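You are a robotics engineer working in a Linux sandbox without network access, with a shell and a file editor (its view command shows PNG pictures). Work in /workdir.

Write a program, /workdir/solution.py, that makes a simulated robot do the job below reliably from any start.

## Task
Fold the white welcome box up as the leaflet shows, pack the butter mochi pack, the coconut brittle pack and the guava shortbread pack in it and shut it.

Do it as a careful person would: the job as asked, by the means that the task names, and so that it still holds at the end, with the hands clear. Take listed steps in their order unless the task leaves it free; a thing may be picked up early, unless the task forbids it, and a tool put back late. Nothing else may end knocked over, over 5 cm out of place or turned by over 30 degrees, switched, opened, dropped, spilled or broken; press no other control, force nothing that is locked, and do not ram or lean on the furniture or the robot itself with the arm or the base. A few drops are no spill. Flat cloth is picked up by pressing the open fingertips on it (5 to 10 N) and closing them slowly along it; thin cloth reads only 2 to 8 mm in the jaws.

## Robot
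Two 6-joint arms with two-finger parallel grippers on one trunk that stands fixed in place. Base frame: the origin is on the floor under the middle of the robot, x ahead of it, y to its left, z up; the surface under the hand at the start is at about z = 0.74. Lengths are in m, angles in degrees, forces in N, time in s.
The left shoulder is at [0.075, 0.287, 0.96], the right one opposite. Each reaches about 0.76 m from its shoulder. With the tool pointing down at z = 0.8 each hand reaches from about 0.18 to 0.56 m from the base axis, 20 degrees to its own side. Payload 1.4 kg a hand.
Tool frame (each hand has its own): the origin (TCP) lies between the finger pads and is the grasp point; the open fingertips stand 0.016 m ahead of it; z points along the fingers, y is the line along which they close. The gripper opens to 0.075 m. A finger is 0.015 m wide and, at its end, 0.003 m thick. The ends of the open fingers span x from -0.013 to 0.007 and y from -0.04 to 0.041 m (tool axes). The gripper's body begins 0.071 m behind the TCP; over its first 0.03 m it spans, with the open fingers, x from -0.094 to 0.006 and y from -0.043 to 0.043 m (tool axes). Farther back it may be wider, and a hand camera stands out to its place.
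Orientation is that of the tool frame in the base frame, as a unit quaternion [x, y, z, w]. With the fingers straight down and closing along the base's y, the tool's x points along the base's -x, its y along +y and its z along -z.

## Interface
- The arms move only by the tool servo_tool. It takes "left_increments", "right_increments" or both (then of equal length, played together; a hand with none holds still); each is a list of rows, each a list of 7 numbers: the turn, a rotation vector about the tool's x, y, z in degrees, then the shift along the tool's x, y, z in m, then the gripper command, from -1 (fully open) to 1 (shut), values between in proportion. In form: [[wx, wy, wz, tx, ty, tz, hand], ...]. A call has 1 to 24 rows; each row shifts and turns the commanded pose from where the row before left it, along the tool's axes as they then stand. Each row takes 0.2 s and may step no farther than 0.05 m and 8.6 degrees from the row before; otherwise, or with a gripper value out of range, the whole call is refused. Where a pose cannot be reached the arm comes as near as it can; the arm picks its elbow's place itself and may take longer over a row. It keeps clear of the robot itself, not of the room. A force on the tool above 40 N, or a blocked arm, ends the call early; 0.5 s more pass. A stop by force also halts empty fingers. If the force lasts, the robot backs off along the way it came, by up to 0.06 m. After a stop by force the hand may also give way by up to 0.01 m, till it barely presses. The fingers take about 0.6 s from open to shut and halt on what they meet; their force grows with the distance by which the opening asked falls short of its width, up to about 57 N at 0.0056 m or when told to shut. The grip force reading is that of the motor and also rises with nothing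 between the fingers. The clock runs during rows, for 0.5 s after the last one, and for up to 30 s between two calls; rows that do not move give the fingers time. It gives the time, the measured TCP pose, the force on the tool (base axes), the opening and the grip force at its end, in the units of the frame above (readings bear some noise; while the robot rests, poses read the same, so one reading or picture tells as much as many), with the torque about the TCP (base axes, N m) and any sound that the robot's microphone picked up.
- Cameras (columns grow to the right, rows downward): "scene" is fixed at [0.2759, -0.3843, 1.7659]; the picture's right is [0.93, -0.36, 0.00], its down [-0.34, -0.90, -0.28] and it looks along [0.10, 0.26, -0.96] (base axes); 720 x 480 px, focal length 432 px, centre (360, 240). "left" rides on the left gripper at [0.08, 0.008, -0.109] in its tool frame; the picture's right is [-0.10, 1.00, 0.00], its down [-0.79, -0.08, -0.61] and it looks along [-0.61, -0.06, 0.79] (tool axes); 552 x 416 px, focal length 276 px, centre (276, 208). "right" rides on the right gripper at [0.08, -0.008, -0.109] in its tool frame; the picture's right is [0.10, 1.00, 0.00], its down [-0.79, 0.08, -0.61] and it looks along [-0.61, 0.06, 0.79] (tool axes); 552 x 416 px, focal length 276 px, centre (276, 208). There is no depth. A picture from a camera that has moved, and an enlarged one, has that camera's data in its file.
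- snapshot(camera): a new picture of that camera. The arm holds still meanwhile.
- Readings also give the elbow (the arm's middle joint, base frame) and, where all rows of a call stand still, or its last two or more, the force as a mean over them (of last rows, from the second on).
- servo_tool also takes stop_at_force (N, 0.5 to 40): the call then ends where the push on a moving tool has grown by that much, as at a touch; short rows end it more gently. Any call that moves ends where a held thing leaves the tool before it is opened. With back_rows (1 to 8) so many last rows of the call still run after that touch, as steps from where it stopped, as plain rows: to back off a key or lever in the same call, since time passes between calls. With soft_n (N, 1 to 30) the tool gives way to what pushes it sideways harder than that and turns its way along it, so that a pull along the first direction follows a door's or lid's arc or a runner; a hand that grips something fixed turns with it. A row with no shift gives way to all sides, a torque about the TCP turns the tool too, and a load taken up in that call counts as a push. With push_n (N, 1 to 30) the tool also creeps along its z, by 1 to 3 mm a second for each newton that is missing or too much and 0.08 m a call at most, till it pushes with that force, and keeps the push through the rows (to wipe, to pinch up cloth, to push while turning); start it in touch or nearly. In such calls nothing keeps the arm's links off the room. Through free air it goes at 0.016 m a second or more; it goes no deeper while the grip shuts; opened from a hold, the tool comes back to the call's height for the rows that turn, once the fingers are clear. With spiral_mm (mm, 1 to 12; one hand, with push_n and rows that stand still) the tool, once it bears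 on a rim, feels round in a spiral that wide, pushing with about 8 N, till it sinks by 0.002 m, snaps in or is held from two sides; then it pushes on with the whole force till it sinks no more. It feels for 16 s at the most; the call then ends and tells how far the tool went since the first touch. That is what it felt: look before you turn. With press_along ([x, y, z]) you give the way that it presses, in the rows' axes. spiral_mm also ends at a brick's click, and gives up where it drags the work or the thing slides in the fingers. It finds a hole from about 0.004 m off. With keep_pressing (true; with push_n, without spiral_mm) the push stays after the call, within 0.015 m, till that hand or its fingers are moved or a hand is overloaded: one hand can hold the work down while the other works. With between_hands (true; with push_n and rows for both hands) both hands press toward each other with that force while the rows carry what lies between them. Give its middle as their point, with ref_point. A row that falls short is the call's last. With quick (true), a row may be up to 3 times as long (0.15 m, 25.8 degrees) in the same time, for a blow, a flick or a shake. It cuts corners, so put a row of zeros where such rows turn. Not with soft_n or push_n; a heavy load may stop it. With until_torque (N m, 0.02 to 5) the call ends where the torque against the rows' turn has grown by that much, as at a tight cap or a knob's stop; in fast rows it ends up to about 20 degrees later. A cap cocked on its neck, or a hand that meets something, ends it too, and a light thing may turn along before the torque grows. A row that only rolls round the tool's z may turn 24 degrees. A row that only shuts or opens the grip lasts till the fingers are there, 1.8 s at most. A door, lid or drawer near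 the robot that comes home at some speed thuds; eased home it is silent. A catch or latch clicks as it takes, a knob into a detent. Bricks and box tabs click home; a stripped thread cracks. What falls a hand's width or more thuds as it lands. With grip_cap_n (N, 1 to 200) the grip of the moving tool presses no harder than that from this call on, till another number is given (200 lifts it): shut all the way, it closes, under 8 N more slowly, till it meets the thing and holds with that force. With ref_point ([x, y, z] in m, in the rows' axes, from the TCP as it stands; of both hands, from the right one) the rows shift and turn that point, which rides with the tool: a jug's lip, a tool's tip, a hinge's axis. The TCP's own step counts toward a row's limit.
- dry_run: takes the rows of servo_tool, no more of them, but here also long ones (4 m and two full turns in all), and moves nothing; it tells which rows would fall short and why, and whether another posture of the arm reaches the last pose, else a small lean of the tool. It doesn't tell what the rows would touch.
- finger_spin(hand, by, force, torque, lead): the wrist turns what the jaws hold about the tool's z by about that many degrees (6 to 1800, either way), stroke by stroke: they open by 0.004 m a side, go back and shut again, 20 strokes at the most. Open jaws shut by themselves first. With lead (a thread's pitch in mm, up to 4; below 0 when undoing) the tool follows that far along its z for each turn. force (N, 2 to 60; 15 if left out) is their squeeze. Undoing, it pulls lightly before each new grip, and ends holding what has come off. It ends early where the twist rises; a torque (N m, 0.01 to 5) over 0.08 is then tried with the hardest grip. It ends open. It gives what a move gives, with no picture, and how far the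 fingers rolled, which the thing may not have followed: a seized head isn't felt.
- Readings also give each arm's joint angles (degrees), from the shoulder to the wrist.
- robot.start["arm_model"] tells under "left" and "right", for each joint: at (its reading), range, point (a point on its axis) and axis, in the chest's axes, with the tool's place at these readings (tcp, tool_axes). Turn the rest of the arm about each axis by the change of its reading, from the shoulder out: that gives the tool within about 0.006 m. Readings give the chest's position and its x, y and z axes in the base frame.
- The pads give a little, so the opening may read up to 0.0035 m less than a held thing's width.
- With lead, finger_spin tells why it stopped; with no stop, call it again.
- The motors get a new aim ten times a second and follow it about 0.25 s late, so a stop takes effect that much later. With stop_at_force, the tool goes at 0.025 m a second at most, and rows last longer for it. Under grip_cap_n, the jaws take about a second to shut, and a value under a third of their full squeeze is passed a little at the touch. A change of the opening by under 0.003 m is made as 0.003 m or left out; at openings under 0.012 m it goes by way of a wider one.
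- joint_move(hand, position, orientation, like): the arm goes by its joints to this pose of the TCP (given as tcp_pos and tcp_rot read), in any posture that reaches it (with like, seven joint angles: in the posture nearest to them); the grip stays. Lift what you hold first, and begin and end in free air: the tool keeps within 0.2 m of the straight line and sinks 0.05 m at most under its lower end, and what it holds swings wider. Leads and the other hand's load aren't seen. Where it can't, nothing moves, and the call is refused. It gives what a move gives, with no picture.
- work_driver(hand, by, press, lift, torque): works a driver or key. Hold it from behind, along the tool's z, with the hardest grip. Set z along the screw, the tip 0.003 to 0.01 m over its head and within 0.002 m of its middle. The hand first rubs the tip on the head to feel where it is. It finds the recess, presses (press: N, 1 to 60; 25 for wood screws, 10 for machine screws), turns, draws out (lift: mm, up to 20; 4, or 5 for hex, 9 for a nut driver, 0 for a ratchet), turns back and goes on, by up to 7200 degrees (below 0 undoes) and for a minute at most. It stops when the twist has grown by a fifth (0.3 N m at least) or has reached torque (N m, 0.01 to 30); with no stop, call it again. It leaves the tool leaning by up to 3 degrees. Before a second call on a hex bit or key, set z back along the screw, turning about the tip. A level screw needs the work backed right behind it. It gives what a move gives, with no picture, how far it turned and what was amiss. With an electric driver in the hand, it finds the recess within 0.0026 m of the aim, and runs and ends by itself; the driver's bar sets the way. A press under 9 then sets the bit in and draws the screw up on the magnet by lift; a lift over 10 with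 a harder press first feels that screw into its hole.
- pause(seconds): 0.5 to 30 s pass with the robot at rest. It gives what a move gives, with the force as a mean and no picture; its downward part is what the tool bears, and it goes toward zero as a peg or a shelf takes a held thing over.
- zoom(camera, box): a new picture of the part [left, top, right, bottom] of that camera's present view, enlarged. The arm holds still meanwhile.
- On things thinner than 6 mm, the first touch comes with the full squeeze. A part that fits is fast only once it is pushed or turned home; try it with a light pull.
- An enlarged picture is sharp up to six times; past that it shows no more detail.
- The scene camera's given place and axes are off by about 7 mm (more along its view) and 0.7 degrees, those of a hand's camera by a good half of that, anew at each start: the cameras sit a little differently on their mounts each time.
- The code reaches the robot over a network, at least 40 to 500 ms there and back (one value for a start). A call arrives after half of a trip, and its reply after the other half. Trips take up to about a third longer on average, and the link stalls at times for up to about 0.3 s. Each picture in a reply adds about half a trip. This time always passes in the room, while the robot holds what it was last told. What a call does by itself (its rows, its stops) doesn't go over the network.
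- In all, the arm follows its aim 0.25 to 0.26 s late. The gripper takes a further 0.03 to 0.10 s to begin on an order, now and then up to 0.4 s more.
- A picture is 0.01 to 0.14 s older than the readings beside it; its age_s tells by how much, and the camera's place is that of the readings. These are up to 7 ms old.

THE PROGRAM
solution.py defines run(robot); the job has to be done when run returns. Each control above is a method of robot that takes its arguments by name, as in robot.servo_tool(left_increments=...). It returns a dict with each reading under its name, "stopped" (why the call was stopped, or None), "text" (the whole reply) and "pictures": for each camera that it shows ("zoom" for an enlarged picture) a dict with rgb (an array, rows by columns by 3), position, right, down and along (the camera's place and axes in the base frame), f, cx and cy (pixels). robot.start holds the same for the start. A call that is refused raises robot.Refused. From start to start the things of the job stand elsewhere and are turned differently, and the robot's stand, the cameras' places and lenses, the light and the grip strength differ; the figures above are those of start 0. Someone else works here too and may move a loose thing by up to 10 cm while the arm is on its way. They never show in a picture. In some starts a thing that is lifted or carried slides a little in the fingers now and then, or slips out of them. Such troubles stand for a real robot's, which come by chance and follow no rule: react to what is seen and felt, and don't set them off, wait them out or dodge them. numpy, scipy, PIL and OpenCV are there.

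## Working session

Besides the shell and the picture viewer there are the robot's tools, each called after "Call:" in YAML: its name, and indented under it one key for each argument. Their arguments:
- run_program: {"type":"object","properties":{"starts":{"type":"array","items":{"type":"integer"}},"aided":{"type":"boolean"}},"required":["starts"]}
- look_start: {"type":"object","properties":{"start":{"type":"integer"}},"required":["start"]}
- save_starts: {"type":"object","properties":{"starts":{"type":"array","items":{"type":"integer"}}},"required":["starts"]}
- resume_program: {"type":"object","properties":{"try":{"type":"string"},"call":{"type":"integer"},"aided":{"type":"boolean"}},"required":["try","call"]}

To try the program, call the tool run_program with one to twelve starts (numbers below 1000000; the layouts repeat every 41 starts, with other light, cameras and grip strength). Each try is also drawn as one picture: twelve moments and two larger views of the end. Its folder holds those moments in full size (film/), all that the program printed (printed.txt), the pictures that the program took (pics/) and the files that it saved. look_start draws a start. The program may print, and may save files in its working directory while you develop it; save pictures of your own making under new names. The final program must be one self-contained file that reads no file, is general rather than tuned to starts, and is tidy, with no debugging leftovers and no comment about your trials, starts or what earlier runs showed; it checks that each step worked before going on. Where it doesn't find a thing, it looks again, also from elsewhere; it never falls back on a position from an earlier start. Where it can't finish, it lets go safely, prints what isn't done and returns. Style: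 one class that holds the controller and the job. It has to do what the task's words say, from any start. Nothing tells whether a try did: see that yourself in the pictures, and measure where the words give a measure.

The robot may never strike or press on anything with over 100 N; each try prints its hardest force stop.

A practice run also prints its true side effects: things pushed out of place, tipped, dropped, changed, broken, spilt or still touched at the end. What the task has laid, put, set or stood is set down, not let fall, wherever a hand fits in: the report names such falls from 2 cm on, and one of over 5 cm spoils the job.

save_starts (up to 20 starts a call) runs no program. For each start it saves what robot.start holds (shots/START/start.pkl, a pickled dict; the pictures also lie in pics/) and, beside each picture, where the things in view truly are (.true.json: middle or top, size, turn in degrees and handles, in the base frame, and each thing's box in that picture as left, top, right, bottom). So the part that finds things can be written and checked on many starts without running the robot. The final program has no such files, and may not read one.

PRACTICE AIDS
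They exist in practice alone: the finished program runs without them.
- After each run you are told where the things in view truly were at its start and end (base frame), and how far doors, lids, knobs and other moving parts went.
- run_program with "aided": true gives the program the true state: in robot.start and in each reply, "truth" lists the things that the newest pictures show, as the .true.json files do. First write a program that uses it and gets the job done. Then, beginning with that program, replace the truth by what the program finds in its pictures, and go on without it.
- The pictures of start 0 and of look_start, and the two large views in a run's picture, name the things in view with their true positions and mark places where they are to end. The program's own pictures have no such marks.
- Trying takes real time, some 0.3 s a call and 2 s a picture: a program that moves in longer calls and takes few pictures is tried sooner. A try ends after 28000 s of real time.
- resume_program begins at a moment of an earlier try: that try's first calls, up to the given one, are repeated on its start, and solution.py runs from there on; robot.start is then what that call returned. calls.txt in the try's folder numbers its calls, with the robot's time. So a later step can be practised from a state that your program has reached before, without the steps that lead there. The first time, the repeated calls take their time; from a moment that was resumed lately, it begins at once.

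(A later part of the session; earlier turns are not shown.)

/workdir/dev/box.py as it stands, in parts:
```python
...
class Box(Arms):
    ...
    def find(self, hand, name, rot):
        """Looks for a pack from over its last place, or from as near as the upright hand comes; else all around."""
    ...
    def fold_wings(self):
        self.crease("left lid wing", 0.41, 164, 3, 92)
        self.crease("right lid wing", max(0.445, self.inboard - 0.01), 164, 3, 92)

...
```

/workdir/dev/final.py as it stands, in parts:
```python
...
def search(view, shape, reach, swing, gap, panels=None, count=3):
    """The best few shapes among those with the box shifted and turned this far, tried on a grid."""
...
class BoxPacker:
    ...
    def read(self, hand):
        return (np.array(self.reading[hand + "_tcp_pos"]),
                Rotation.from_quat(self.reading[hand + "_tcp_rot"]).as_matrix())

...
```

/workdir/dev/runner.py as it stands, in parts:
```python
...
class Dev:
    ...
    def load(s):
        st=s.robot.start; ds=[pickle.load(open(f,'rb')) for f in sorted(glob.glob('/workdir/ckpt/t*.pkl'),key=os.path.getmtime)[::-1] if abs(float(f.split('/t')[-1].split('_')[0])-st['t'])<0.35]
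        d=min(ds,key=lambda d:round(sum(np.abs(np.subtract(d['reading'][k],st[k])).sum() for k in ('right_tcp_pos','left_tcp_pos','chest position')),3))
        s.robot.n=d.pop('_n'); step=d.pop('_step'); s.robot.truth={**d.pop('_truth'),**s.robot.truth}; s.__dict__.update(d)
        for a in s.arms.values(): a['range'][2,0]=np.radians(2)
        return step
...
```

```bash
cd /workdir; awk '$1>=144 && $1<=163' runs/119_start186/readings.txt | sed 's/\] \[/] [/g' | python -c "
import sys,re
for l in sys.stdin:
    m=re.findall(r'\[[^\]]*\]',l); print(l.split('[')[0],m[0],m[1],m[2],l.split(']')[3][:8],l.split(']')[-1].strip()[:90])
"; python - <<'E'
import pickle
s=pickle.load(open('/workdir/shots/3/start.pkl','rb'))
m=s['arm_model']['right']
for k in m: print(k,m[k])
E
```

```text
144 servo_tool 272.9 1  [0.341, -0.1267, 0.759] [36.4, 33.4, 0.0, 115.6, 26.0, 90.2, -37.4] [-4.0, -0.9, 10.1]  0.0748  0.075 None
145 servo_tool 274.6 4  [0.3354, -0.1293, 0.7543] [36.4, 33.7, 0.0, 116.6, 25.5, 89.7, -37.5] [-2.1, 5.2, 28.0]  0.0748  0.075 None
146 servo_tool 275.6 1  [0.3358, -0.1286, 0.7553] [36.4, 33.5, 0.0, 116.5, 25.6, 89.7, -37.5] [-2.2, 4.3, 27.5]  0.0748  0.075 None
147 servo_tool 276.8 2  [0.339, -0.1297, 0.7558] [36.3, 33.5, 0.0, 116.5, 25.2, 90.3, -38.0] [-0.1, 2.0, 23.7]  0.0668  0.075 None
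148 servo_tool 277.9 2  [0.3403, -0.1304, 0.7562] [35.7, 33.8, 0.0, 115.8, 26.0, 89.5, -38.5] [-1.5, 4.4, 27.5]  0.0664  0.075 None
149 servo_tool 279.1 1  [0.3444, -0.1318, 0.7581] [33.6, 35.7, 0.0, 111.6, 31.2, 86.2, -40.8] [-0.8, 5.6, 25.7]  0.0655  0.075 None
150 servo_tool 280.1 1  [0.3482, -0.1331, 0.7599] [31.5, 37.7, 0.0, 107.5, 36.1, 82.6, -43.2] [-3.4, 3.6, 26.7]  0.0644  0.075 None
151 servo_tool 281.6 1  [0.3515, -0.1355, 0.7607] [29.4, 40.2, 0.0, 103.2, 41.2, 79.3, -45.6] [-3.3, 4.7, 29.1]  0.0631  0.075 None
152 servo_tool 283.1 1  [0.3552, -0.1367, 0.7616] [27.7, 43.8, 0.0, 97.3, 47.7, 76.4, -48.2] [-4.0, 3.0, 27.8]  0.0606  0.075 None
153 servo_tool 284.6 1  [0.3556, -0.1382, 0.7618] [25.9, 47.6, 0.0, 91.7, 54.1, 72.8, -50.6] [-1.5, 3.6, 21.6]  0.0547  0.075 None
154 servo_tool 285.6 1  [0.3562, -0.1396, 0.7601] [24.4, 51.5, 0.0, 86.5, 59.8, 70.1, -53.0] [-6.2, 1.2, 23.4]  0.0503  0.075 None
155 servo_tool 287.1 1  [0.358, -0.1413, 0.7595] [23.1, 56.2, 0.0, 79.8, 66.8, 67.7, -55.8] [-8.1, -0.1, 19.8]  0.0482  0.075 None
156 servo_tool 288.6 1  [0.3595, -0.1428, 0.7577] [21.8, 61.4, 0.0, 72.5, 74.1, 65.5, -58.6] [-11.0, 0.9, 17.9]  0.0449  0.075 None
157 servo_tool 289.9 1  [0.374, -0.1353, 0.7627] [20.8, 65.7, 0.0, 63.4, 79.8, 63.1, -57.3] [2.9, 2.4, 4.9]  0.0414  0.075 stopped in row 1 (right hand): the force on the tool passed its limit at 51 N (the r
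158 pause 294.6 0  [0.3763, -0.1371, 0.7613] [20.7, 65.7, 0.0, 63.5, 79.4, 63.6, -58.5] [1.3, 0.8, 2.7]  0.0419  0.075 None
159 servo_tool 297.0 11  [0.4466, -0.1009, 0.766] [18.5, 71.8, 0.0, 45.9, 76.4, 56.4, -45.9] [1.1, 3.0, 5.8]  0.0407  0.075 stopped in row 3 (right hand): the force on the tool passed its limit at 76 N (the r
160 servo_tool 299.2 6  [0.3811, -0.1355, 0.7785] [20.5, 63.1, 0.0, 63.7, 80.1, 63.2, -57.2] [-4.0, -0.8, -1.4]  0.075 [ 0.075 None
161 servo_tool 303.0 15  [0.3264, -0.2161, 0.9637] [24.0, 3.9, 0.0, 103.9, 68.5, 89.2, -50.6] [3.7, 0.5, 0.7]  0.075 [ 0.075 None
at [26.31, 7.54, 0.0, 93.13, 79.09, 89.65, 26.02]
range [[-148.0, 173.0], [-88.0, 118.0], [0.0, 0.0], [2.0, 175.0], [-88.0, 88.0], [2.0, 178.0], [-118.0, 118.0]]
point [[0.06, -0.3, -0.0409], [0.0779, -0.2911, 0.0], [0.0779, -0.2911, 0.0], [0.109, -0.2758, 0.2617], [0.3347, -0.1641, 0.2754], [0.3704, -0.1465, 0.2015], [0.3351, -0.1638, 0.1661]]
axis [[0.0, 0.0, 1.0], [-0.4432, 0.8964, 0.0], [0.0, 0.0, 0.0], [-0.4432, 0.8964, 0.0], [-0.4432, 0.8964, 0.0], [-0.8964, -0.4432, -0.0043], [0.0011, 0.0074, -1.0]]
slides [False, False, False, False, False, False, False]
tcp [0.2912, -0.163, 0.035]
tool_axes [[-1.0, -0.0051, -0.0012], [-0.0051, 1.0, 0.0074], [0.0011, 0.0074, -1.0]]
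```

```bash
cd /workdir; awk '/== fold_flap/{f=1} /== fold_wings/{f=0} f' runs/119_start145/log.txt | cut -c1-900 | sed -n 1,22p
```

```text
== fold_flap [974] t1576 [0.427, -0.067] -179.0  fw=89 iw=86 lbe=88 lfe=90 ls=90 lf=71 rbe=90 rfe=90 rs=90 wt=93
 Lr85(-19,-13,-2);   T1,2,-0,1,1,2,3,5,7,8;    left lid wing (0, -1) ease 26 up 1.4; -2:0/w74/F25 -2:0/w74/F24 -2:0/w68/F25 -2:0/w66/F24 -2:0/w65/F24 -2:0/w65/F25 -2:0/w65/F26    slid 3 lost 1; 2:10/w65/F28 6:18/w64/F26 11:26/w63/F28 16:34/w62/F30 21:40/w57/F23 26:45/w51/F22 99:21/w48/F23  Lr82(-17,-10,-2); Lr84(-21,-10,-2); M llw=21-3;
 Lr84(-19,-12,-2);   T2,1,2,2,2,3,6,7,8,10;    left lid wing (0, -1) ease 44 up 1.9; 0:21/w75/F23 0:21/w75/F24 0:21/w65/F24 0:23/w64/F26 0:23/w64/F24    slid 1 lost 1; 4:32/w62/F27 9:40/w61/F26 14:49/w59/F29 19:56/w52/F26 24:62/w47/F23 29:67/w43/F21  >>1042 stopped in row 1 (right hand): the held thing left the tool
34:33/w39/F3<-3,3,-3> 39:33/w34/F22<-2,2,-1> 44:33/w29/F22 99:33/w29/F21 <-2,1,-1> Lr80(-18,-11,-2); Lr83(-21,-10,-1); M llw=33-1;
 Lr80(-21,-10,-1);   T3,2,2,1,2,4,4,6,8,10;    left lid wing (0, 1) ease 44 up 2.3; 0:33/w74/F23 0:33/w74/F24 0:34/w65/F24 0:50/w57/F24 0:65/w48/F26 0:78/w39/F24 0:88/w33/F27 0:91/w33/F26    slid 2 lost 31; 99:91/w33/F27  Lr81(-18,-11,-2); Lr83(-21,-8,-2); M llw=52+0;
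 Lr83(-21,-8,-1);   T2,1,2,2,1,4,6,8,10;    left lid wing (0, 1) ease 44 up 2.2; 0:52/w75/F23 0:52/w75/F24 10:61/w64/F29 18:73/w61/F30 26:88/w54/F36  >>1108 stopped in row 2 (right hand): the force on the tool passed its limit at 46 N 
33:60/w48/F11<-5,1,-3> 40:66/w38/F28<-5,4,-3> 44:55/w31/F16<-1,-2,2> 44:46/w18/F14<-2,-1,1> 27:46/w11/F-1 99:46/w11/F-0  Lr81(-18,-10,-2); Lr83(-21,-9,-1); M llw=46+0;
 Lr78(-20,-6,-2);<19,-15,8> Lr85(-18,-8,-2); M rs=90-0; Lr84(-17,-12,-2);   T2,2,2,1,1,2,2,5,7,8,8;    left lid wing (0, -1) ease 44 up 0.8; 0:46/w75/F26 0:46/w75/F24 10:57/w62/F28 19:72/w57/F28 27:87/w51/F37 35:102/w44/F34  >>1162 stopped in row 2 (right hand): the force on the tool passed its limit at 40 N 
43:57/w38/F7<-6,5,-5>  >>1163 stopped in row 5 (right hand): the arm was blocked (hand on something outside)
44:57/w25/F7<-3,2,0>  >>1164 stopped in row 5 (right hand): the force on the tool passed its limit at 53 N 
44:50/w16/F3  >>1165 stopped in row 6 (right hand): the force on the tool passed its limit at 56 N 
29:44/w10/F9 99:44/w10/F9  >>1167 stopped in row 4 (right hand): the force on the tool passed its limit at 50 N 
<-3,4,-2> Lr81(-18,-11,-2); Lr84(-20,-10,-1); M llw=44-2;
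 Lr81(-21,-9,-2);   T3,2,2,2,1,1,2,5,6,9,12;    left lid wing (0, 1) ease 44 up 2.3; 0:44/w74/F25 0:44/w74/F23 0:44/w65/F24 0:60/w56/F22 0:73/w47/F25 0:86/w38/F26 0:91/w37/F26 0:91/w36/F23    slid 0 lost 27; 99:91/w36/F25  Lr80(-19,-11,-2); Lr82(-21,-8,-2); M llw=57-1;
 Lr85(-21,-9,-2);   T2,1,2,2,1,1,4,5,8,10;    left lid wing (0, 1) ease 44 up 0.5; 0:57/w75/F23 0:57/w75/F24 10:58/w68/F28 18:75/w62/F28  >>1230 stopped in row 2 (right hand): the force on the tool passed its limit at 44 N 
25:79/w57/F17  >>1231 stopped in row 4 (right hand): the force on the tool passed its limit at 47 N 
32:56/w50/F11<-2,1,-2> 38:52/w41/F33<-6,3,-3> 42:55/w32/F17 41:58/w25/F10<-5,-3,2> 23:48/w15/F2<-5,5,-1> 99:48/w15/F3  Lr81(-18,-10,-1); Lr82(-20,-9,-1); M llw=46+0;
 Lr78(-20,-7,-1);<30,-16,10> Lr84(-18,-8,-1); M rs=91+1; Lr84(-18,-12,-1);   T1,2,2,2,2,3,5,7,6,8;    left lid wing (0, -1) ease 44 up 1.3; 0:46/w75/F24 0:46/w75/F24 10:59/w62/F29 19:73/w57/F30 27:88/w51/F35  >>1282 stopped in row 2 (right hand): the force on the tool passed its limit at 45 N 
35:61/w45/F7<-3,3,-2>  >>1283 stopped in row 5 (right hand): the arm was blocked (hand on something outside)
43:55/w36/F5<-5,5,-3>  >>1284 stopped in row 5 (right hand): the force on the tool passed its limit at 49 N 
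44:52/w25/F7  >>1285 stopped in row 5 (right hand): the force on the tool passed its limit at 53 N 
44:48/w16/F5<0,2,0>  >>1286 stopped in row 6 (right hand): the force on the tool passed its limit at 57 N 
```

```bash
cd /workdir; for s in 142 227; do echo "#### $s"; awk '/== fold_wings/{f=1} f' runs/119_start$s/log.txt | cut -c1-2600 | sed 's/; */;/g' | head -14; done
```

```text
#### 142
== fold_wings [1378] t2208 [0.447, -0.023] 177.0  fw=89 iw=87 lbe=90 lfe=90 llw=98 ls=90 lf=34 rbe=92 rfe=90 rlw=98 rs=90 wt=92
 Ll63(-0,12,3) lf=34+35;grip (20, 5);<0,-3,0> Lr85(-1,17,3) lf=34+35;3,-3,34,86,98 d7 F-2;3,2,34,86,98 d11 F-2<1,2,-1>;3,6,34,86,98 d2 F-1<3,3,1>;3,3,34,86,98 d2 F-1;3,2,34,86,98 d3 F-2;3,2,34,85,98 d5 F-0;3,24,34,85,98 d10 F4;3,28,34,84,98 d7 F2<1,-2,-1>;Lr80(-1,16,2) l=9-8 rlw=84+17 lf=34+34;Pc(463,-9,177)e(10,16,0) Pb(458,39,177)e(5,17,1) Pg(467,-61,179)e(15,14,2) Lr78(1,14,2) rlw=84+17 lf=34+34;Lr81(-1,16,2) rlw=84+17 lf=34+34;M bw=31+5 l=9-5;31,9,34,84,98 d4 F-1;31,9,34,84,98 d1 F-1;31,11,34,84,98 d2 F-2;31,13,34,84,98 d2 F-2;31,16,34,84,98 d0 F-0;31,18,34,84,98 d2 F-2;31,20,34,84,98 d1 F2;31,22,34,84,98 d1 F-0;31,28,34,84,98 d0 F1;91,37,35,84,98 d1 F2<0,-2,1>;90,48,35,86,98 d2 F3;90,58,35,87,98 d3 F3;90,64,35,87,98 d1 F2;Ll66(-6,17,2) rlw=87+14 lf=35+34;90,65,35,87,98 d2 F1;90,65,35,87,98 d2 F-2;90,68,35,88,98 d1 F0;[1436] t2306 [0.452, -0.025] 177.0  bw=90 fw=89 iw=87 lbe=90 lfe=90 llw=98 ls=90 l=68 lf=35 rbe=92 rfe=90 rlw=88 rs=90 wt=92
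90,68,35,88,98 d4 F2;90,68,35,88,98 d2 F3;90,68,35,88,98 d2 F2;90,68,35,88,98 d1 F1;[1441] t2313 [0.452, -0.025] 177.0  bw=90 fw=89 iw=87 lbe=90 lfe=90 llw=98 ls=90 l=68 lf=35 rbe=92 rfe=90 rlw=88 rs=90 wt=92
86,78,28,88,98 d6 F3<-1,-4,0>;86,79,30,88,98 d9 F3<-1,-5,0>;86,80,26,88,98 d14 F5<0,-4,0>;86,82,24,88,98 d18 F5<0,-4,-1>;86,84,16,88,98 d16 F4<0,-2,0>;87,86,5,88,98 d13 F2;87,89,-7,88,98 d7 F2;90,89,2,88,98 d7 F5<1,4,0>;[1454] t2336 [0.451, -0.04] 176.0  bw=90 fw=89 iw=87 lbe=90 lfe=90 llw=98 ls=90 l=88 lf=2 rbe=90 rfe=90 rlw=88 rs=90 wt=92
<1,17,0> Lr83(-1,16,2) l=53+39 rlw=88+14 lf=19+69;Pc(459,-8,177)e(6,17,1) Pb(456,38,177)e(3,16,1) Pg(463,-58,178)e(11,16,2) Lr79(-1,15,2) rlw=88+14 lf=19+69;Lr68(-1,15,2) rlw=88+14 lf=19+69;M bw=51+1 l=53-3;[1469] t2373 [0.452, -0.023] 176.0  bw=51 fw=89 iw=87 lbe=90 lfe=90 llw=97 ls=90 l=53 lf=19 rbe=89 rfe=90 rlw=88 rs=90 wt=92
 Ll70(-1,21,3) rlw=88+14 lf=19+51;51,53,19,88,97 d1 F-2;51,53,19,88,97 d1 F0;51,54,19,88,97 d2 F2;51,57,19,88,97 d2 F-1;51,60,19,88,97 d0 F-0;51,62,19,88,97 d2 F5<0,4,0>;51,62,19,88,97 d7 F13<0,4,0>;51,61,19,87,99 d12 F27<0,4,0>;<0,25,0> Lr68(-3,-21,2) l=55+37 rlw=85+16 lf=19+69;Pb(454,75,177)e(0,18,2) Lr52(-1,10,2) bw=35+51 rlw=85+16 lf=21+67;Lr77(2,19,2) bw=36+54 rlw=85+16 lf=21+67;Lr63(0,19,2) bw=36+54 rlw=85+16 lf=22+66;M l=41+50;[1505] t2452 [0.452, 0.014] 176.0  bw=36 fw=89 iw=87 lbe=91 lfe=90 llw=98 ls=91 l=41 lf=22 rbe=92 rfe=90 rlw=85 rs=89 wt=92

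== shut [1507] t2460 [0.452, 0.014] 176.0  bw=36 fw=89 iw=87 lbe=91 lfe=90 llw=98 ls=91 l=38 lf=22 rbe=92 rfe=90 rlw=85 rs=89 wt=92
#### 227
== fold_wings [1453] t2070 [0.5, -0.064] -166.0  fw=89 iw=87 lbe=88 lfe=90 llw=95 ls=90 lf=69 rbe=89 rfe=90 rlw=75 rs=90 wt=93
 Lr82(-19,-9,-2) rlw=75+33;Lr75(-20,-7,-2) rlw=75+33;<-49,-12,-11> Lr85(-18,-7,-2) rlw=75+33;M rs=89+1;Ll67(-23,-10,-2) rlw=75+33;grip (30, -7);Lr63(-23,-8,-1) rlw=75+33;2,-2,69,96,95 d4 F-5;2,2,69,97,95 d8 F-1<0,2,-2>;2,8,69,96,95 d2 F0<1,2,1>;2,6,69,96,95 d2 F-1;2,5,69,95,95 d2 F-1;2,3,69,94,95 d2 F-2<-2,1,-2>;2,10,69,96,95 d5 F1<2,-2,1>;2,6,69,96,95 d3 F2<0,-2,1>;Lr83(-19,-5,-1) rlw=75+33;Pc(430,-82,179)e(-18,-6,0) Pg(429,-131,0)e(-19,-5,0) Pb(431,-36,179)e(-16,-4,-1) Lr86(-17,-9,-1) rlw=75+33;Lr89(-18,-8,-1) rlw=75+33;M bw=32+0 l=-1+1;32,-1,69,75,95 d4 F-1;32,-1,69,75,95 d2 F-2;32,0,69,75,95 d2 F-0;32,2,69,75,95 d1 F-2;32,4,69,75,95 d1 F0;32,6,69,75,95 d1 F-2;32,7,69,75,95 d2 F1;32,12,69,75,95 d2 F2;32,28,69,75,95 d1 F3;90,38,69,75,95 d1 F3;91,42,69,74,95 d8 F18;<0,3,0> Lr81(-16,-7,-0) l=20+72 rlw=74+34 lf=69+19;Pc(430,-79,178)e(-18,-6,-1) Pg(432,-129,0)e(-15,-6,0) Pb(431,-34,179)e(-16,-4,-1) Lr85(-17,-7,-1) rlw=74+34 lf=69+19;Lr88(-18,-8,-1) rlw=74+34 lf=69+19;M bw=43+5 l=20-6;[1534] t2207 [0.451, -0.072] -179.0  bw=43 fw=89 iw=87 lbe=88 lfe=90 llw=95 ls=90 l=20 lf=69 rbe=90 rfe=90 rlw=74 rs=89 wt=92
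 Ll65(-23,-9,-1) rlw=74+34;43,20,69,74,95 d4 F-1;43,20,69,74,95 d1 F-0;43,21,69,74,95 d2 F2;43,22,69,74,95 d1 F-2;43,24,69,74,95 d1 F-0;43,26,69,74,95 d1 F-1;43,28,69,74,95 d1 F0;43,29,69,74,95 d2 F2;43,32,69,74,95 d1 F2;90,38,69,74,95 d1 F2;91,42,69,74,95 d8 F15;91,42,69,73,95 d15 F28<-2,7,0>;<-2,21,0> Lr82(-12,-6,-2) l=21+71 rlw=73+35 lf=69+19;Pc(428,-53,178)e(-16,-7,-1) Pg(425,-103,179)e(-18,-6,-1) Pb(429,-8,178)e(-15,-4,-1) Lr82(-13,-8,-2) rlw=73+35 lf=69+19;Lr77(-14,-9,-2) rlw=73+35 lf=69+19;M bw=44-4 l=21+5;[1571] t2277 [0.447, -0.044] -179.0  bw=44 fw=89 iw=91 lbe=88 lfe=90 llw=95 ls=90 l=21 lf=69 rbe=90 rfe=90 rlw=73 rs=89 wt=88
 Ll64(-20,-10,-1) rlw=73+35;44,21,69,73,95 d5 F-1;44,21,69,73,95 d2 F-4;44,21,69,73,95 d1 F-2;44,22,69,73,95 d1 F-2;44,24,69,73,95 d1 F-2;44,26,69,73,95 d1 F-2;44,28,69,73,95 d1 F2;44,30,69,73,95 d3 F0;44,31,69,73,95 d2 F2;90,38,69,73,95 d2 F2;91,42,69,72,95 d7 F16;91,42,69,72,95 d13 F29<-1,5,-1>;<-4,30,1> Lr63(-0,-76,4) l=21+71 rlw=72+36 lf=56+32;Pc(429,-20,178)e(-10,-6,-1) Pg(434,-69,0)e(-4,-5,-1) Pb(427,26,179)e(-12,-3,-2) Lr69(-11,-76,1) rlw=72+36 lf=56+32;Lr67(-17,-100,-1) rlw=72+36 lf=56+32;M bw=45+23 l=21+11;[1608] t2347 [0.442, -0.009] -179.0  bw=45 fw=89 iw=92 lbe=88 lfe=90 llw=95 ls=90 l=21 lf=56 rbe=90 rfe=90 rlw=72 rs=89 wt=87
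 Ll56(-25,-11,-3) bw=45+22 l=21+11 rlw=72+32 lf=56+14;Ll46(-38,-79,5) bw=45+23 l=21+12 rlw=72+36 lf=56+14;Ll58(-20,-45,-1) bw=45+24 l=21+12 rlw=72+36 lf=56+14;Ll48(-15,-13,-1) bw=45+25 l=21+13 rlw=72+36 lf=56+15;Ll49(-20,-11,-2) bw=45+24 l=21+12 rlw=72+36 lf=56+14;Ll68(-21,-13,-2) bw=45+24 l=21+12 rlw=72+36 lf=56+14;Ll57(-27,-12,-3) bw=45+24 l=21+12 rlw=72+34 lf=56+15;Ll62(-20,-10,-1) bw=45+23 l=21+11 rlw=72+36 lf=56+14;45,20,56,72,95 d2 F-1;45,20,56,72,95 d1 F-1;45,20,56,72,95 d1 F-0;45,20,56,72,95 d1 F1;45,20,56,72,95 d1 F-1;45,20,56,72,95 d0 F-1;45,20,56,72,95 d1 F1;45,20,56,72,95 d2 F-1;45,20,56,72,95 d1 F-0;40,20,56,72,95 d1 F-0;40,20,56,72,95 d2 F0;40,20,56,72,95 d1 F2;40,20,56,72,95 d1 F1;Ll72(-23,-13,-2) l=20+46 rlw=72+36 lf=56+14;40,20,56,72,95 d2 F-0;40,20,56,72,95 d1 F-1;40,20,56,72,95 d1 F-0;[1652] t2426 [0.442, -0.009] -179.0  bw=40 fw=89 iw=92 lbe=88 lfe=90 llw=95 ls=90 l=20 lf=56 rbe=90 rfe=90 rlw=72 rs=89 wt=87
19,14,56,72,95 d3 F2;11,14,56,72,95 d2 F3;14,14,56,72,94 d2 F0;14,14,56,72,94 d1 F1;[1657] t2432 [0.442, -0.009] -179.0  bw=14 fw=89 iw=92 lbe=88 lfe=90 llw=94 ls=90 l=14 lf=56 rbe=90 rfe=90 rlw=72 rs=89 wt=87
14,14,56,72,94 d1 F-2;14,14,56,72,94 d0 F-1;14,14,56,72,94 d1 F0;14,14,56,72,94 d1 F1;14,14,56,72,94 d1 F1;14,14,56,72,94 d0 F1;14,14,56,72,94 d1 F0;14,14,56,72,94 d1 F0;[1668] t2451 [0.442, -0.009] -179.0  bw=14 fw=89 iw=92 lbe=88 lfe=90 llw=94 ls=90 l=14 lf=56 rbe=90 rfe=90 rlw=72 rs=89 wt=87
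 Lr86(-17,-8,-2) l=14+78 rlw=72+36 lf=56+32;Pc(425,-20,178)e(-14,-6,-1) Pg(428,-69,0)e(-10,-5,-1) Pb(423,25,179)e(-16,-4,-2) Lr84(-17,-7,-2) wt=87+7 rlw=72+36 lf=56+32;Lr87(-15,-8,-2) wt=87+7 rlw=72+36 lf=56+32;M bw=12-0 l=14+2;[1683] t2487 [0.442, -0.009] -179.0  bw=12 fw=89 iw=92 lbe=88 lfe=90 llw=94 ls=90 l=14 lf=56 rbe=90 rfe=90 rlw=72 rs=89 wt=87
 Ll65(-21,-10,-2) rlw=72+36 lf=56+14;12,14,56,72,94 d4 F-2;12,14,56,72,94 d2 F-2;12,17,56,72,94 d2 F-2;12,20,56,72,94 d1 F-0;12,24,56,72,94 d1 F-1;12,27,56,72,94 d2 F-2;12,30,56,72,94 d2 F-1;12,32,56,72,94 d1 F-1;12,37,56,72,94 d1 F1;90,39,56,72,94 d1 F1;91,42,56,72,94 d8 F15;91,42,56,71,94 d13 F30<-1,5,-1>;<-2,15,0> Lr87(-15,-4,-2) l=21+71 rlw=73+36 lf=56+32;Pc(424,0,177)e(-12,-5,-1) Pg(427,-48,179)e(-8,-4,-1) Pb(423,46,178)e(-14,-3,-2) Lr84(-13,-6,-2) wt=87+7 rlw=73+36 lf=56+32;Lr88(-15,-6,-2) wt=87+7 rlw=73+36 lf=56+32;M bw=44-4 l=21+5;[1720] t2560 [0.439, 0.011] 180.0  bw=44 fw=89 iw=92 lbe=88 lfe=90 llw=94 ls=90 l=21 lf=56 rbe=90 rfe=90 rlw=73 rs=89 wt=87
 Ll66(-19,-13,-1) rlw=73+36 lf=56+14;44,21,56,73,94 d3 F-1;44,21,56,73,94 d1 F-1;44,21,56,73,94 d1 F-2;44,23,56,73,94 d1 F-2;44,24,56,73,94 d1 F-1;44,26,56,73,94 d1 F-2;44,28,56,73,94 d1 F-2;44,30,56,73,94 d0 F-0;44,32,56,73,94 d1 F-0;90,36,56,73,94 d2 F2;91,42,56,72,94 d6 F13;91,42,56,72,94 d16 F28<0,4,-1>;<-2,10,0> Lr84(-14,-6,-2) wt=87+7 iw=92-7 l=21+71 rlw=73+35 lf=56+32;Pc(422,14,177)e(-12,-4,0) Pg(424,-35,178)e(-8,-4,-1) Pb(420,60,178)e(-15,-3,-1) Lr86(-13,-7,-2) wt=87+8 rlw=73+35 lf=56+32;Lr87(-15,-7,-1) wt=87+8 rlw=73+35 lf=56+32;M bw=44+4 l=21-5;[1757] t2630 [0.437, 0.025] 179.0  bw=44 fw=89 iw=92 lbe=88 lfe=90 llw=94 ls=90 l=21 lf=56 rbe=90 rfe=90 rlw=73 rs=89 wt=87
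 Ll66(-18,-14,-1) wt=87+7 rlw=73+35 lf=56+14;44,21,56,73,94 d3 F1<0,-3,0>;44,21,56,73,94 d1 F-3;44,21,56,73,94 d2 F-3;44,22,56,73,94 d2 F-1;44,24,56,73,94 d2 F-2;44,26,56,73,94 d2 F2;44,28,56,73,94 d1 F-1;44,30,56,73,94 d1 F0;44,32,56,73,94 d1 F0;90,37,56,73,94 d0 F0;91,42,56,72,94 d7 F13;91,42,56,72,94 d16 F28<0,6,0>;<-2,15,0> Lr82(-31,-5,-2) wt=86+8 iw=93-7 l=21+71 rlw=73+35 lf=56+32;Pc(419,32,176)e(-13,-4,-1) Pg(416,-17,178)e(-13,-4,-1) Pb(421,78,177)e(-13,-3,-2) Lr66(-31,-4,-2) wt=86+8 rlw=73+35 lf=56+32;Lr87(-14,-6,-2) wt=86+8 rlw=73+35 lf=56+32;M bw=44+8 l=21+33;[1794] t2701 [0.435, 0.043] 179.0  bw=44 fw=89 iw=93 lbe=88 lfe=90 llw=94 ls=90 l=21 lf=56 rbe=90 rfe=90 rlw=73 rs=89 wt=86
 Ll54(-18,-14,-2) wt=86+8 bw=44+8 l=21+33 rlw=73+35 lf=56+14;Ll58(-19,-7,-2) wt=86+9 bw=44+7 l=21+33 rlw=73+35 lf=56+14;44,23,84,73,94 d2 F-0;44,25,90,73,94 d1 F0;44,28,100,73,94 d1 F0;44,31,111,73,94 d1 F2;44,35,120,73,94 d1 F4;44,21,90,73,94 d1 F0;42,20,90,73,94 d1 F0;42,20,90,73,94 d1 F1;42,20,90,73,94 d1 F1;42,20,90,73,94 d1 F1;42,20,90,73,94 d1 F0;Ll67(-21,-10,-2) wt=86+8 l=20+46 rlw=73+35 lf=90-20;42,20,90,73,94 d1 F-1;42,20,90,73,94 d2 F-0;42,20,90,73,94 d1 F1;[1824] t2750 [0.435, 0.043] 179.0  bw=42 fw=89 iw=93 lbe=88 lfe=90 llw=94 ls=90 l=20 lf=90 rbe=90 rfe=90 rlw=73 rs=89 wt=86
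19,15,90,73,94 d2 F2;11,15,90,73,94 d0 F3;14,15,90,73,94 d2 F2;15,15,90,73,94 d1 F2;[1829] t2757 [0.435, 0.043] 179.0  bw=15 fw=89 iw=93 lbe=88 lfe=90 llw=94 ls=90 l=15 lf=90 rbe=90 rfe=90 rlw=73 rs=89 wt=86
15,15,90,73,94 d1 F-2;15,15,90,73,94 d1 F-0;15,15,90,73,94 d0 F2;15,15,90,73,94 d1 F2;15,15,90,73,94 d2 F2;15,15,90,73,94 d1 F1;15,15,90,73,94 d1 F1;15,15,90,73,94 d0 F2;[1840] t2776 [0.435, 0.043] 179.0  bw=15 fw=89 iw=93 lbe=88 lfe=90 llw=94 ls=90 l=15 lf=90 rbe=90 rfe=90 rlw=73 rs=89 wt=86
```

```bash
cd /workdir; awk '/== square_sides/{f=1} f' runs/119_start104/log.txt | cut -c1-2800 | sed 's/; */;/g' | head -14
```

```text
== square_sides [562] t870 [0.436, -0.179] -178.0  lbe=-45 lfe=-45 ls=96 rbe=-42 rfe=-42 rs=95
   pitch -0 -0 -0 -0 -0;-18,93 d1 F-0;-4,93 d1 F2;15,93 d1 F1;39,93 d3 F1;65,89 d1 F-0;89,90 d2 F1;112,91 d0 F3;136,91 d2 F-4;155,90 d0 F-1;154,90 d1 F-1;Lr86(-22,-8,-1);M rbe=89-1;
 >>585 the right forearm leant on something, up to 9 N
 >>586 the right forearm leant on something, up to 21 N
 >>587 the right forearm leant on something, up to 20 N
   pitch 12 4 -0 -0 -0;-34,96 d2 F1;-6,96 d3 F2;20,96 d2 F-1;43,93 d2 F-1;64,92 d2 F-2;86,92 d4 F-2;107,92 d3 F-0;138,93 d4 F-1;161,90 d4 F1;158,88 d5 F2;Lr67(-23,-10,-2) ls=87+10;M lbe=91-1;
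 Lr72(-23,-8,-1) ls=87+10;T2,2,2,1,2,2,2,6,7,9;0:90/w0/F25    pitch 0 0 0 0 0;-19,87 d2 F-3;-8,87 d2 F-2;12,87 d2 F3;40,87 d1 F2;60,87 d2 F0;84,87 d1 F2;107,88 d1 F1;132,88 d2 F0;156,88 d1 F2;156,88 d1 F1;Ll75(-22,-9,-2) ls=87+10;M rfe=86+2;
   pitch 18 12 9 6 6;-29,87 d1 F0;-6,88 d3 F3;18,88 d4 F-2;38,89 d3 F-1;60,89 d5 F-1;84,88 d2 F0;105,90 d2 F-2;140,91 d2 F1;163,87 d4 F1;157,86 d4 F-1;<-2,1,0> Ll54(-21,-8,-2) ls=85+12;Ll67(-21,-9,-2) ls=85+12;M lfe=87+5;

== fold_ears [672] t1027 [0.434, -0.178] -178.0  lbe=91 lfe=87 ls=85 rbe=89 rfe=86 rs=88
 Ll81(-24,-10,-2);Lr77(-22,-8,-2);[683] t1046 [0.433, -0.183] -178.0 tilt 12 bw=10 lbe=91 lfe=87 ls=85 rbe=89 rfe=86 rs=90
0,-0,-0,90,85,86,87 d1 F2;0,-0,-0,90,85,86,87 d1 F4;26,8,7,91,85,87,87 d4 F-6<2,2,0>;39,8,7,92,85,88,87 d2 F-2;54,8,6,92,85,88,87 d4 F0;70,7,6,90,85,88,87 d3 F1;Ll79(-23,-4,-1);M fw=38+4;
== reach_under [699] t1072 [0.435, -0.181] -179.0  fw=38 lbe=91 lfe=87 ls=85 rbe=89 rfe=86 rs=90
 Lr83(-23,-8,-1);T2,1,2,2,1,3,5,7,8,12;0:90/w0/F28  Ll77(-23,-7,-1);48,2,2,90,85,87,87 d1 F1;59,3,2,89,85,88,87 d1 F1;72,4,3,89,85,88,87 d1 F1;87,4,3,89,85,89,89 d2 F2;91,16,12,89,85,90,91 d3 F4;91,52,12,89,85,95,94 d1 F3;91,69,12,89,86,96,97 d3 F5;91,79,9,89,87,93,98 d10 F6;90,96,10,90,90,90,93 d12 F6;91,98,24,90,90,90,92 d17 F6;90,98,44,90,90,90,91 d16 F6;90,98,54,90,90,90,90 d14 F4;0:89,91,70,90,90,90,90/w21/F5  >>739 left : row 1 (row 1: the arm can't take that pose from this posture;short by 0.0 m and 3.0 degrees)
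```

```bash
cd /workdir; awk '/== reach_under/{f=1} f' runs/119_start104/log.txt | cut -c1-900 | sed 's/; */;/g' | sed -n 3,20p; echo; echo "### 142 flap and wings";  awk '/== pack/{f=1} /== fold_wings/{f=0} f' runs/119_start142/log.txt | cut -c1-700 | sed 's/; */;/g' | grep -o "^.\{0,60\}\|[a-z ]*wing (.\{0,20\}\|lf=[-+0-9]*\| M .*" | tr '\n' ' '; echo; echo "### 227 wing"; awk '/== fold_flap/{f=1} /== fold_wings/{f=0} f' runs/119_start227/log.txt | cut -c1-900 | sed 's/; */;/g' | tail -6
```

```text
101:89,71,104,90,90,90,90/w12/F2 22:90,70,105,90,90,90,90/w12/F5 22:90,70,106,90,90,90,90/w12/F7 22:90,70,107,90,90,90,90/w11/F8 22:90,70,107,90,90,90,90/w11/F9 22:90,70,107,90,90,90,90/w11/F13 22:90,70,107,90,90,90,90/w11/F18 22:90,70,107,90,90,90,90/w11/F19 22:90,70,107,90,90,90,90/w11/F22 18:90,70,107,90,90,90,90/w11/F22 18:90,70,108,90,90,90,90/w11/F23 18:90,70,108,90,90,90,90/w11/F22 15:90,70,108,90,90,90,90/w11/F22 15:90,70,108,90,90,90,90/w11/F20 12:90,70,108,90,90,90,90/w12/F18 101:90,70,108,90,90,90,90/w11/F-1<-1,3,-1> 22:90,70,109,90,90,90,90/w11/F4 101:90,70,109,90,90,90,90/w11/F2<-1,2,1> 22:90,70,109,90,90,90,90/w11/F5 <-1,3,0> Lr48(-20,15,-2) fw=52+36 wt=54+28 iw=65+25;Lr69(-22,-16,-1) fw=52+43 wt=54+31 iw=65+27;T2,1,1,1,2,2,5,7,10;14:53,45,77,90,90,91,91/w0/F22 22:55,41,81,90,90,96,97/w0/F29  Lr86(-22,-9,-2);T2,2,2,1,2,3,5,6,9;0:90/w0/F27  Ll80(-23,-9,-2);52,50,65,
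 >>821 stopped in row 1 (left hand): the held thing left the tool
84,42,92,92,92,94,89 d14 F7;88,58,99,92,92,90,90 d7 F1;88,62,99,92,92,90,90 d7 F1<-1,2,-1>;0:90,69,111,92,92,90,90/w9/F2 101:90,71,109,92,92,90,90/w9/F-4<-2,9,1> 22:90,71,109,92,92,90,90/w9/F-1 22:90,71,110,92,92,90,90/w9/F-2<0,-2,0> 22:90,71,110,92,92,90,90/w9/F1 22:90,71,109,92,92,90,90/w9/F1 22:90,71,109,92,92,90,90/w9/F7 22:90,71,110,92,92,90,90/w9/F7 22:90,71,110,92,92,90,90/w9/F9 101:90,71,109,92,92,90,90/w9/F-4<-1,2,0> 22:90,71,109,92,92,90,90/w9/F-2 22:90,71,109,92,92,90,90/w9/F-0 22:90,71,109,92,92,90,90/w9/F0 22:90,71,109,92,92,90,90/w9/F0<1,-2,0> 22:90,71,109,92,92,90,90/w9/F6 22:90,71,109,92,92,90,90/w9/F8 22:90,71,109,92,92,90,90/w9/F9 101:90,70,110,92,92,90,90/w9/F-3<-1,2,0> 22:90,70,110,92,92,90,90/w9/F-0/x464e34 22:90,70,110,92,92,90,90/w9/F0 22:90,70,110,92,92,90,90/w9/F-1<1,-2,0> 22:90,71,110,92,92,90,90/w9/F4 22:90,70,110,92,92,90,90/w9/F6 22:90,70,110,92,92,90,90/w
 >>916 stopped in row 1 (left hand): the held thing left the tool
88,56,99,92,92,90,90 d5 F2<-1,7,0>;0:90,64,116,92,92,90,90/w9/F2<0,-2,1> 101:90,67,113,92,92,90,90/w9/F-5<-1,7,0> 22:90,67,113,92,92,90,90/w9/F-4 22:90,67,113,92,92,90,90/w9/F-2 22:90,67,112,92,92,90,90/w9/F-2<0,-2,0> 101:90,68,112,92,92,90,90/w9/F-3<0,5,0> 22:90,68,112,92,92,90,90/w9/F-3<0,-2,0> 22:90,69,111,92,92,90,90/w9/F-2 22:90,69,111,92,92,90,90/w9/F0 22:90,69,111,92,92,90,90/w9/F0 22:90,69,111,92,92,90,90/w9/F2<1,-3,0> 101:90,69,111,92,91,90,90/w9/F-3<-1,4,0> 22:90,69,111,92,91,90,90/w9/F-1 22:90,69,111,92,91,90,90/w9/F0 22:90,70,111,92,91,90,90/w9/F0 22:90,70,110,92,91,90,90/w9/F0<1,-3,0> 22:90,70,110,92,91,90,90/w9/F1<1,-2,0> <-2,12,0> Lr61(-18,-3,-0) lbe=75+13 fw=52+40 wt=36+51 iw=69+25;Lr63(-20,-4,-3) lbe=75+13 fw=52+38 wt=36+51 iw=69+25;T3,3,2,3,2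,2,4,6,9;14:48,41,83,92,90,89,91/w0/F21 22:49,39,84,92,90,92,95/w0/F28 <-2,-1,0> Lr88(-22,-8,-2) lbe=75+13 wt=36+16 iw=69-14
0:90,59,120,92,92,90,90/w9/F2<-2,2,0> 101:90,59,121,92,92,90,90/w9/F-4 22:90,59,121,92,92,90,90/w9/F-2 22:90,59,120,92,92,90,90/w9/F1 22:90,59,120,92,92,90,90/w9/F7 22:90,59,120,92,92,90,90/w9/F8 22:90,59,120,92,92,90,90/w9/F8 22:90,60,120,92,92,90,90/w9/F12 22:90,60,120,92,92,90,90/w9/F14 22:90,60,120,92,92,90,90/w9/F16 18:90,60,119,92,92,90,90/w9/F18 18:90,60,119,92,92,90,90/w9/F22 18:90,60,119,92,92,90,90/w9/F22 15:90,61,119,92,92,90,90/w10/F23 15:90,62,118,92,92,90,90/w10/F21 12:90,62,117,92,92,90,90/w10/F18 101:91,58,121,92,92,90,90/w9/F-2 22:91,58,121,92,92,90,90/w9/F1 22:91,58,121,92,92,90,90/w9/F4 22:90,59,120,92,92,90,90/w9/F6 22:90,59,120,92,92,90,90/w9/F10 22:90,59,120,92,92,90,90/w9/F12 22:90,60,120,92,92,90,90/w9/F14 22:90,60,120,92,92,90,90/w9/F16 22:90,60,120,92,92,90,90/w9/F19 18:90,60,119,92,92,90,90/w9/F20 18:90,60,119,92,92,90,90/w9/F24 18:90,61,119,92,92,90,90/w9/F23 

### 142 flap and wings
== pack [887] t1452 [0.423, -0.077] 177.0  fw=89 iw=86 lbe=9  Lr68(6,16,3);<-18,46,0> Lr85(2,16,2);M rs=90+0;Lr85(1,15,2) lf=22-0  Lr85(-0,14,3);T3,1,1,2,3,4,8,10;lid flap (0, 1) ease 44 up  lf=54-0  Lr84(-0,14,3);T2,3,1,2,2,3,6,6,9;lid flap (0, 1) ease 44 up lf=69+1 == fold_flap [1011] t1652 [0.405, -0.033] 177.0  fw=89 iw=86 lf=69  Lr83(1,14,2);T1,2,2,1,3,5,6,6,9;left lid wing (0, 1) ease 2  Lr80(1,13,2);T2,1,1,0,0,1,4,7,7,10;left lid wing (0, 1) eas  Lr82(1,13,2);T2,1,1,1,2,2,6,8,8,9;left lid wing (0, 1) ease  Lr84(0,12,3);T2,0,0,1,2,3,4,8,11;left lid wing (0, 1) ease   Lr86(0,13,2);T2,2,2,2,2,8,6,9;left lid wing (0, 1) ease 44   Lr77(2,16,2);<59,-6,9> Lr84(1,18,3);M rs=90+0;Lr86(1,16,2); right lid wing (0, -1) ease 26 up 1.  Lr88(0,15,2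);T8,10,6,6,7,11,15;right lid wing (24, 1) ease  lf=34+36 lf=34+35  Lr76(0,15,2) lf=34+35;T2,2,2,1,3,4,7,9;right lid wing (12,  lf=34+35 lf=34+35  Lr71(-0,16,2) lf=34+35;T2,2,2,3,1,4,10;right lid wing (0, 1 lf=34+35 lf=34+35  Lr65(0,16,2) lf=34+35;T3,2,2,2,2,4,8,11;right lid wing (12, lf=34+35 lf=34+35 
### 227 wing
 Lr78(-21,-9,-2);T2,2,1,2,4,7,10;right lid wing (0, 1) ease 35 up 3.5;0:43/w74/F24 0:43/w74/F24 0:43/w66/F25 0:49/w58/F24 0:64/w49/F23 0:79/w39/F26 0:88/w34/F24 0:89/w34/F25    slid 1 lost 29;99:89/w34/F24  Lr85(-21,-9,-1);Lr80(-19,-9,-1);M rlw=51+3;
 Lr86(-25,-10,-1);T2,3,2,1,3,6,10;right lid wing (0, 1) ease 35 up 3.9;0:51/w74/F24 0:51/w74/F25 10:53/w66/F21 18:62/w61/F21 26:69/w55/F16<1,1,2> 33:72/w48/F14<2,1,1> 35:64/w37/F17<5,5,4> 35:66/w30/F24<3,1,1>  >>1407 stopped in row 2 (right hand): the force on the tool passed its limit at 45 N 
35:73/w22/F9 25:68/w18/F36 99:68/w18/F37 <3,1,0> Lr82(-20,-8,-1);Lr80(-18,-8,-1);M rlw=49-1;
 Lr82(-22,-8,-1);T3,2,2,-0,3,4,5,7,10;right lid wing (-12, -1) ease 32 up 4.5;0:49/w75/F22 0:49/w75/F23 10:59/w63/F19 19:70/w59/F21 27:80/w52/F20 32:91/w44/F20<2,1,1> 32:107/w32/F19<5,2,2> 32:124/w22/F24<3,0,0>  >>1442 stopped in row 2 (right hand): the held thing left the tool
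32:119/w15/F4/x563e53<13,-3,1> 29:118/w10/F24 99:118/w10/F25  Lr87(-19,-10,-2);Lr68(2,-8,-2);M rlw=75+33;
```

```bash
cd /workdir; cat > dev/t_stat.py <<'E'
import re,sys,glob
for run in sys.argv[1:]:
  for d in sorted(glob.glob('/workdir/runs/%s_start*'%run)):
    t=open(d+'/log.txt').read()
    errs=[m[0] for m in re.finditer(r'M (?:\w+=-?\d+[+-]\d+ ?)+',t) if any(abs(int(e))>7 for e in re.findall(r'\d([+-]\d+)',m[0]))]
    w=re.search(r'== fold_wings.*',t); roll=t[t.find('== reach_under'):t.find('== roll_front')]
    print(d.split('start')[1].rjust(3),' '.join(re.findall(r'(?:lf|llw|rlw)=\d+',w[0])) if w else '', '| roll',re.findall(r' 0:\d+,(\d+,\d+),[\d,]+/(w\d+)',roll),len(re.findall(' 101:|^101:',roll,flags=re.M)),'|',' '.join(errs))
E
python dev/t_stat.py 117 119
```

```text
 13 llw=96 lf=56 rlw=92 | roll [('71,110', 'w9')] 1 | 
 20 llw=97 lf=68 rlw=99 | roll [('71,109', 'w9')] 1 | 
 22 llw=96 lf=68 rlw=95 | roll [('70,110', 'w10')] 1 | 
 25 llw=98 lf=66 rlw=99 | roll [('71,109', 'w9')] 1 | 
  3 llw=93 lf=69 rlw=99 | roll [] 1 | 
 35 llw=96 lf=66 rlw=94 | roll [('71,109', 'w9')] 1 | 
 36 llw=93 lf=65 rlw=98 | roll [('80,87', 'w17')] 1 | 
 39 llw=98 lf=53 rlw=94 | roll [('70,108', 'w10')] 1 | 
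 40 llw=96 lf=68 rlw=94 | roll [('71,109', 'w9')] 1 | M lf=38+10
 58 llw=98 lf=70 rlw=99 | roll [('71,109', 'w9')] 1 | 
 73 llw=97 lf=71 rlw=98 | roll [('70,110', 'w9')] 1 | 
  9 llw=98 lf=56 rlw=97 | roll [('70,110', 'w9')] 1 | M lf=47+9
101 llw=98 lf=64 rlw=95 | roll [('71,109', 'w9')] 1 | 
102 llw=100 lf=69 rlw=99 | roll [('71,109', 'w9')] 1 | M rs=90-16
104  | roll [('91,70', 'w21'), ('69,111', 'w9'), ('64,116', 'w9')] 12 | 
112 llw=96 lf=69 rlw=96 | roll [('70,110', 'w9')] 1 | M bw=32-8 l=4+12
113 llw=97 lf=61 rlw=100 | roll [('70,110', 'w9')] 1 | 
114 llw=97 lf=71 rlw=99 | roll [('70,108', 'w10')] 1 | 
142 llw=98 lf=34 rlw=98 | roll [('70,108', 'w10')] 1 | M l=41+50
143 llw=98 lf=71 rlw=98 | roll [('70,110', 'w9')] 1 | M rs=84-8 M rs=84-22 M bw=32-8 l=5+11
145 llw=98 lf=57 rlw=92 | roll [('70,108', 'w10')] 1 | 
183 llw=98 lf=65 rlw=98 | roll [('70,109', 'w10')] 1 | 
186 llw=92 lf=71 rlw=96 | roll [('70,108', 'w10')] 1 | 
227 llw=95 lf=69 rlw=75 | roll [('70,110', 'w9')] 1 | M lf=37+9 M rlw=75+33 M bw=45+23 l=21+11 M bw=44+8 l=21+33 M bw=43+9 l=21+5 M l=15+77
```

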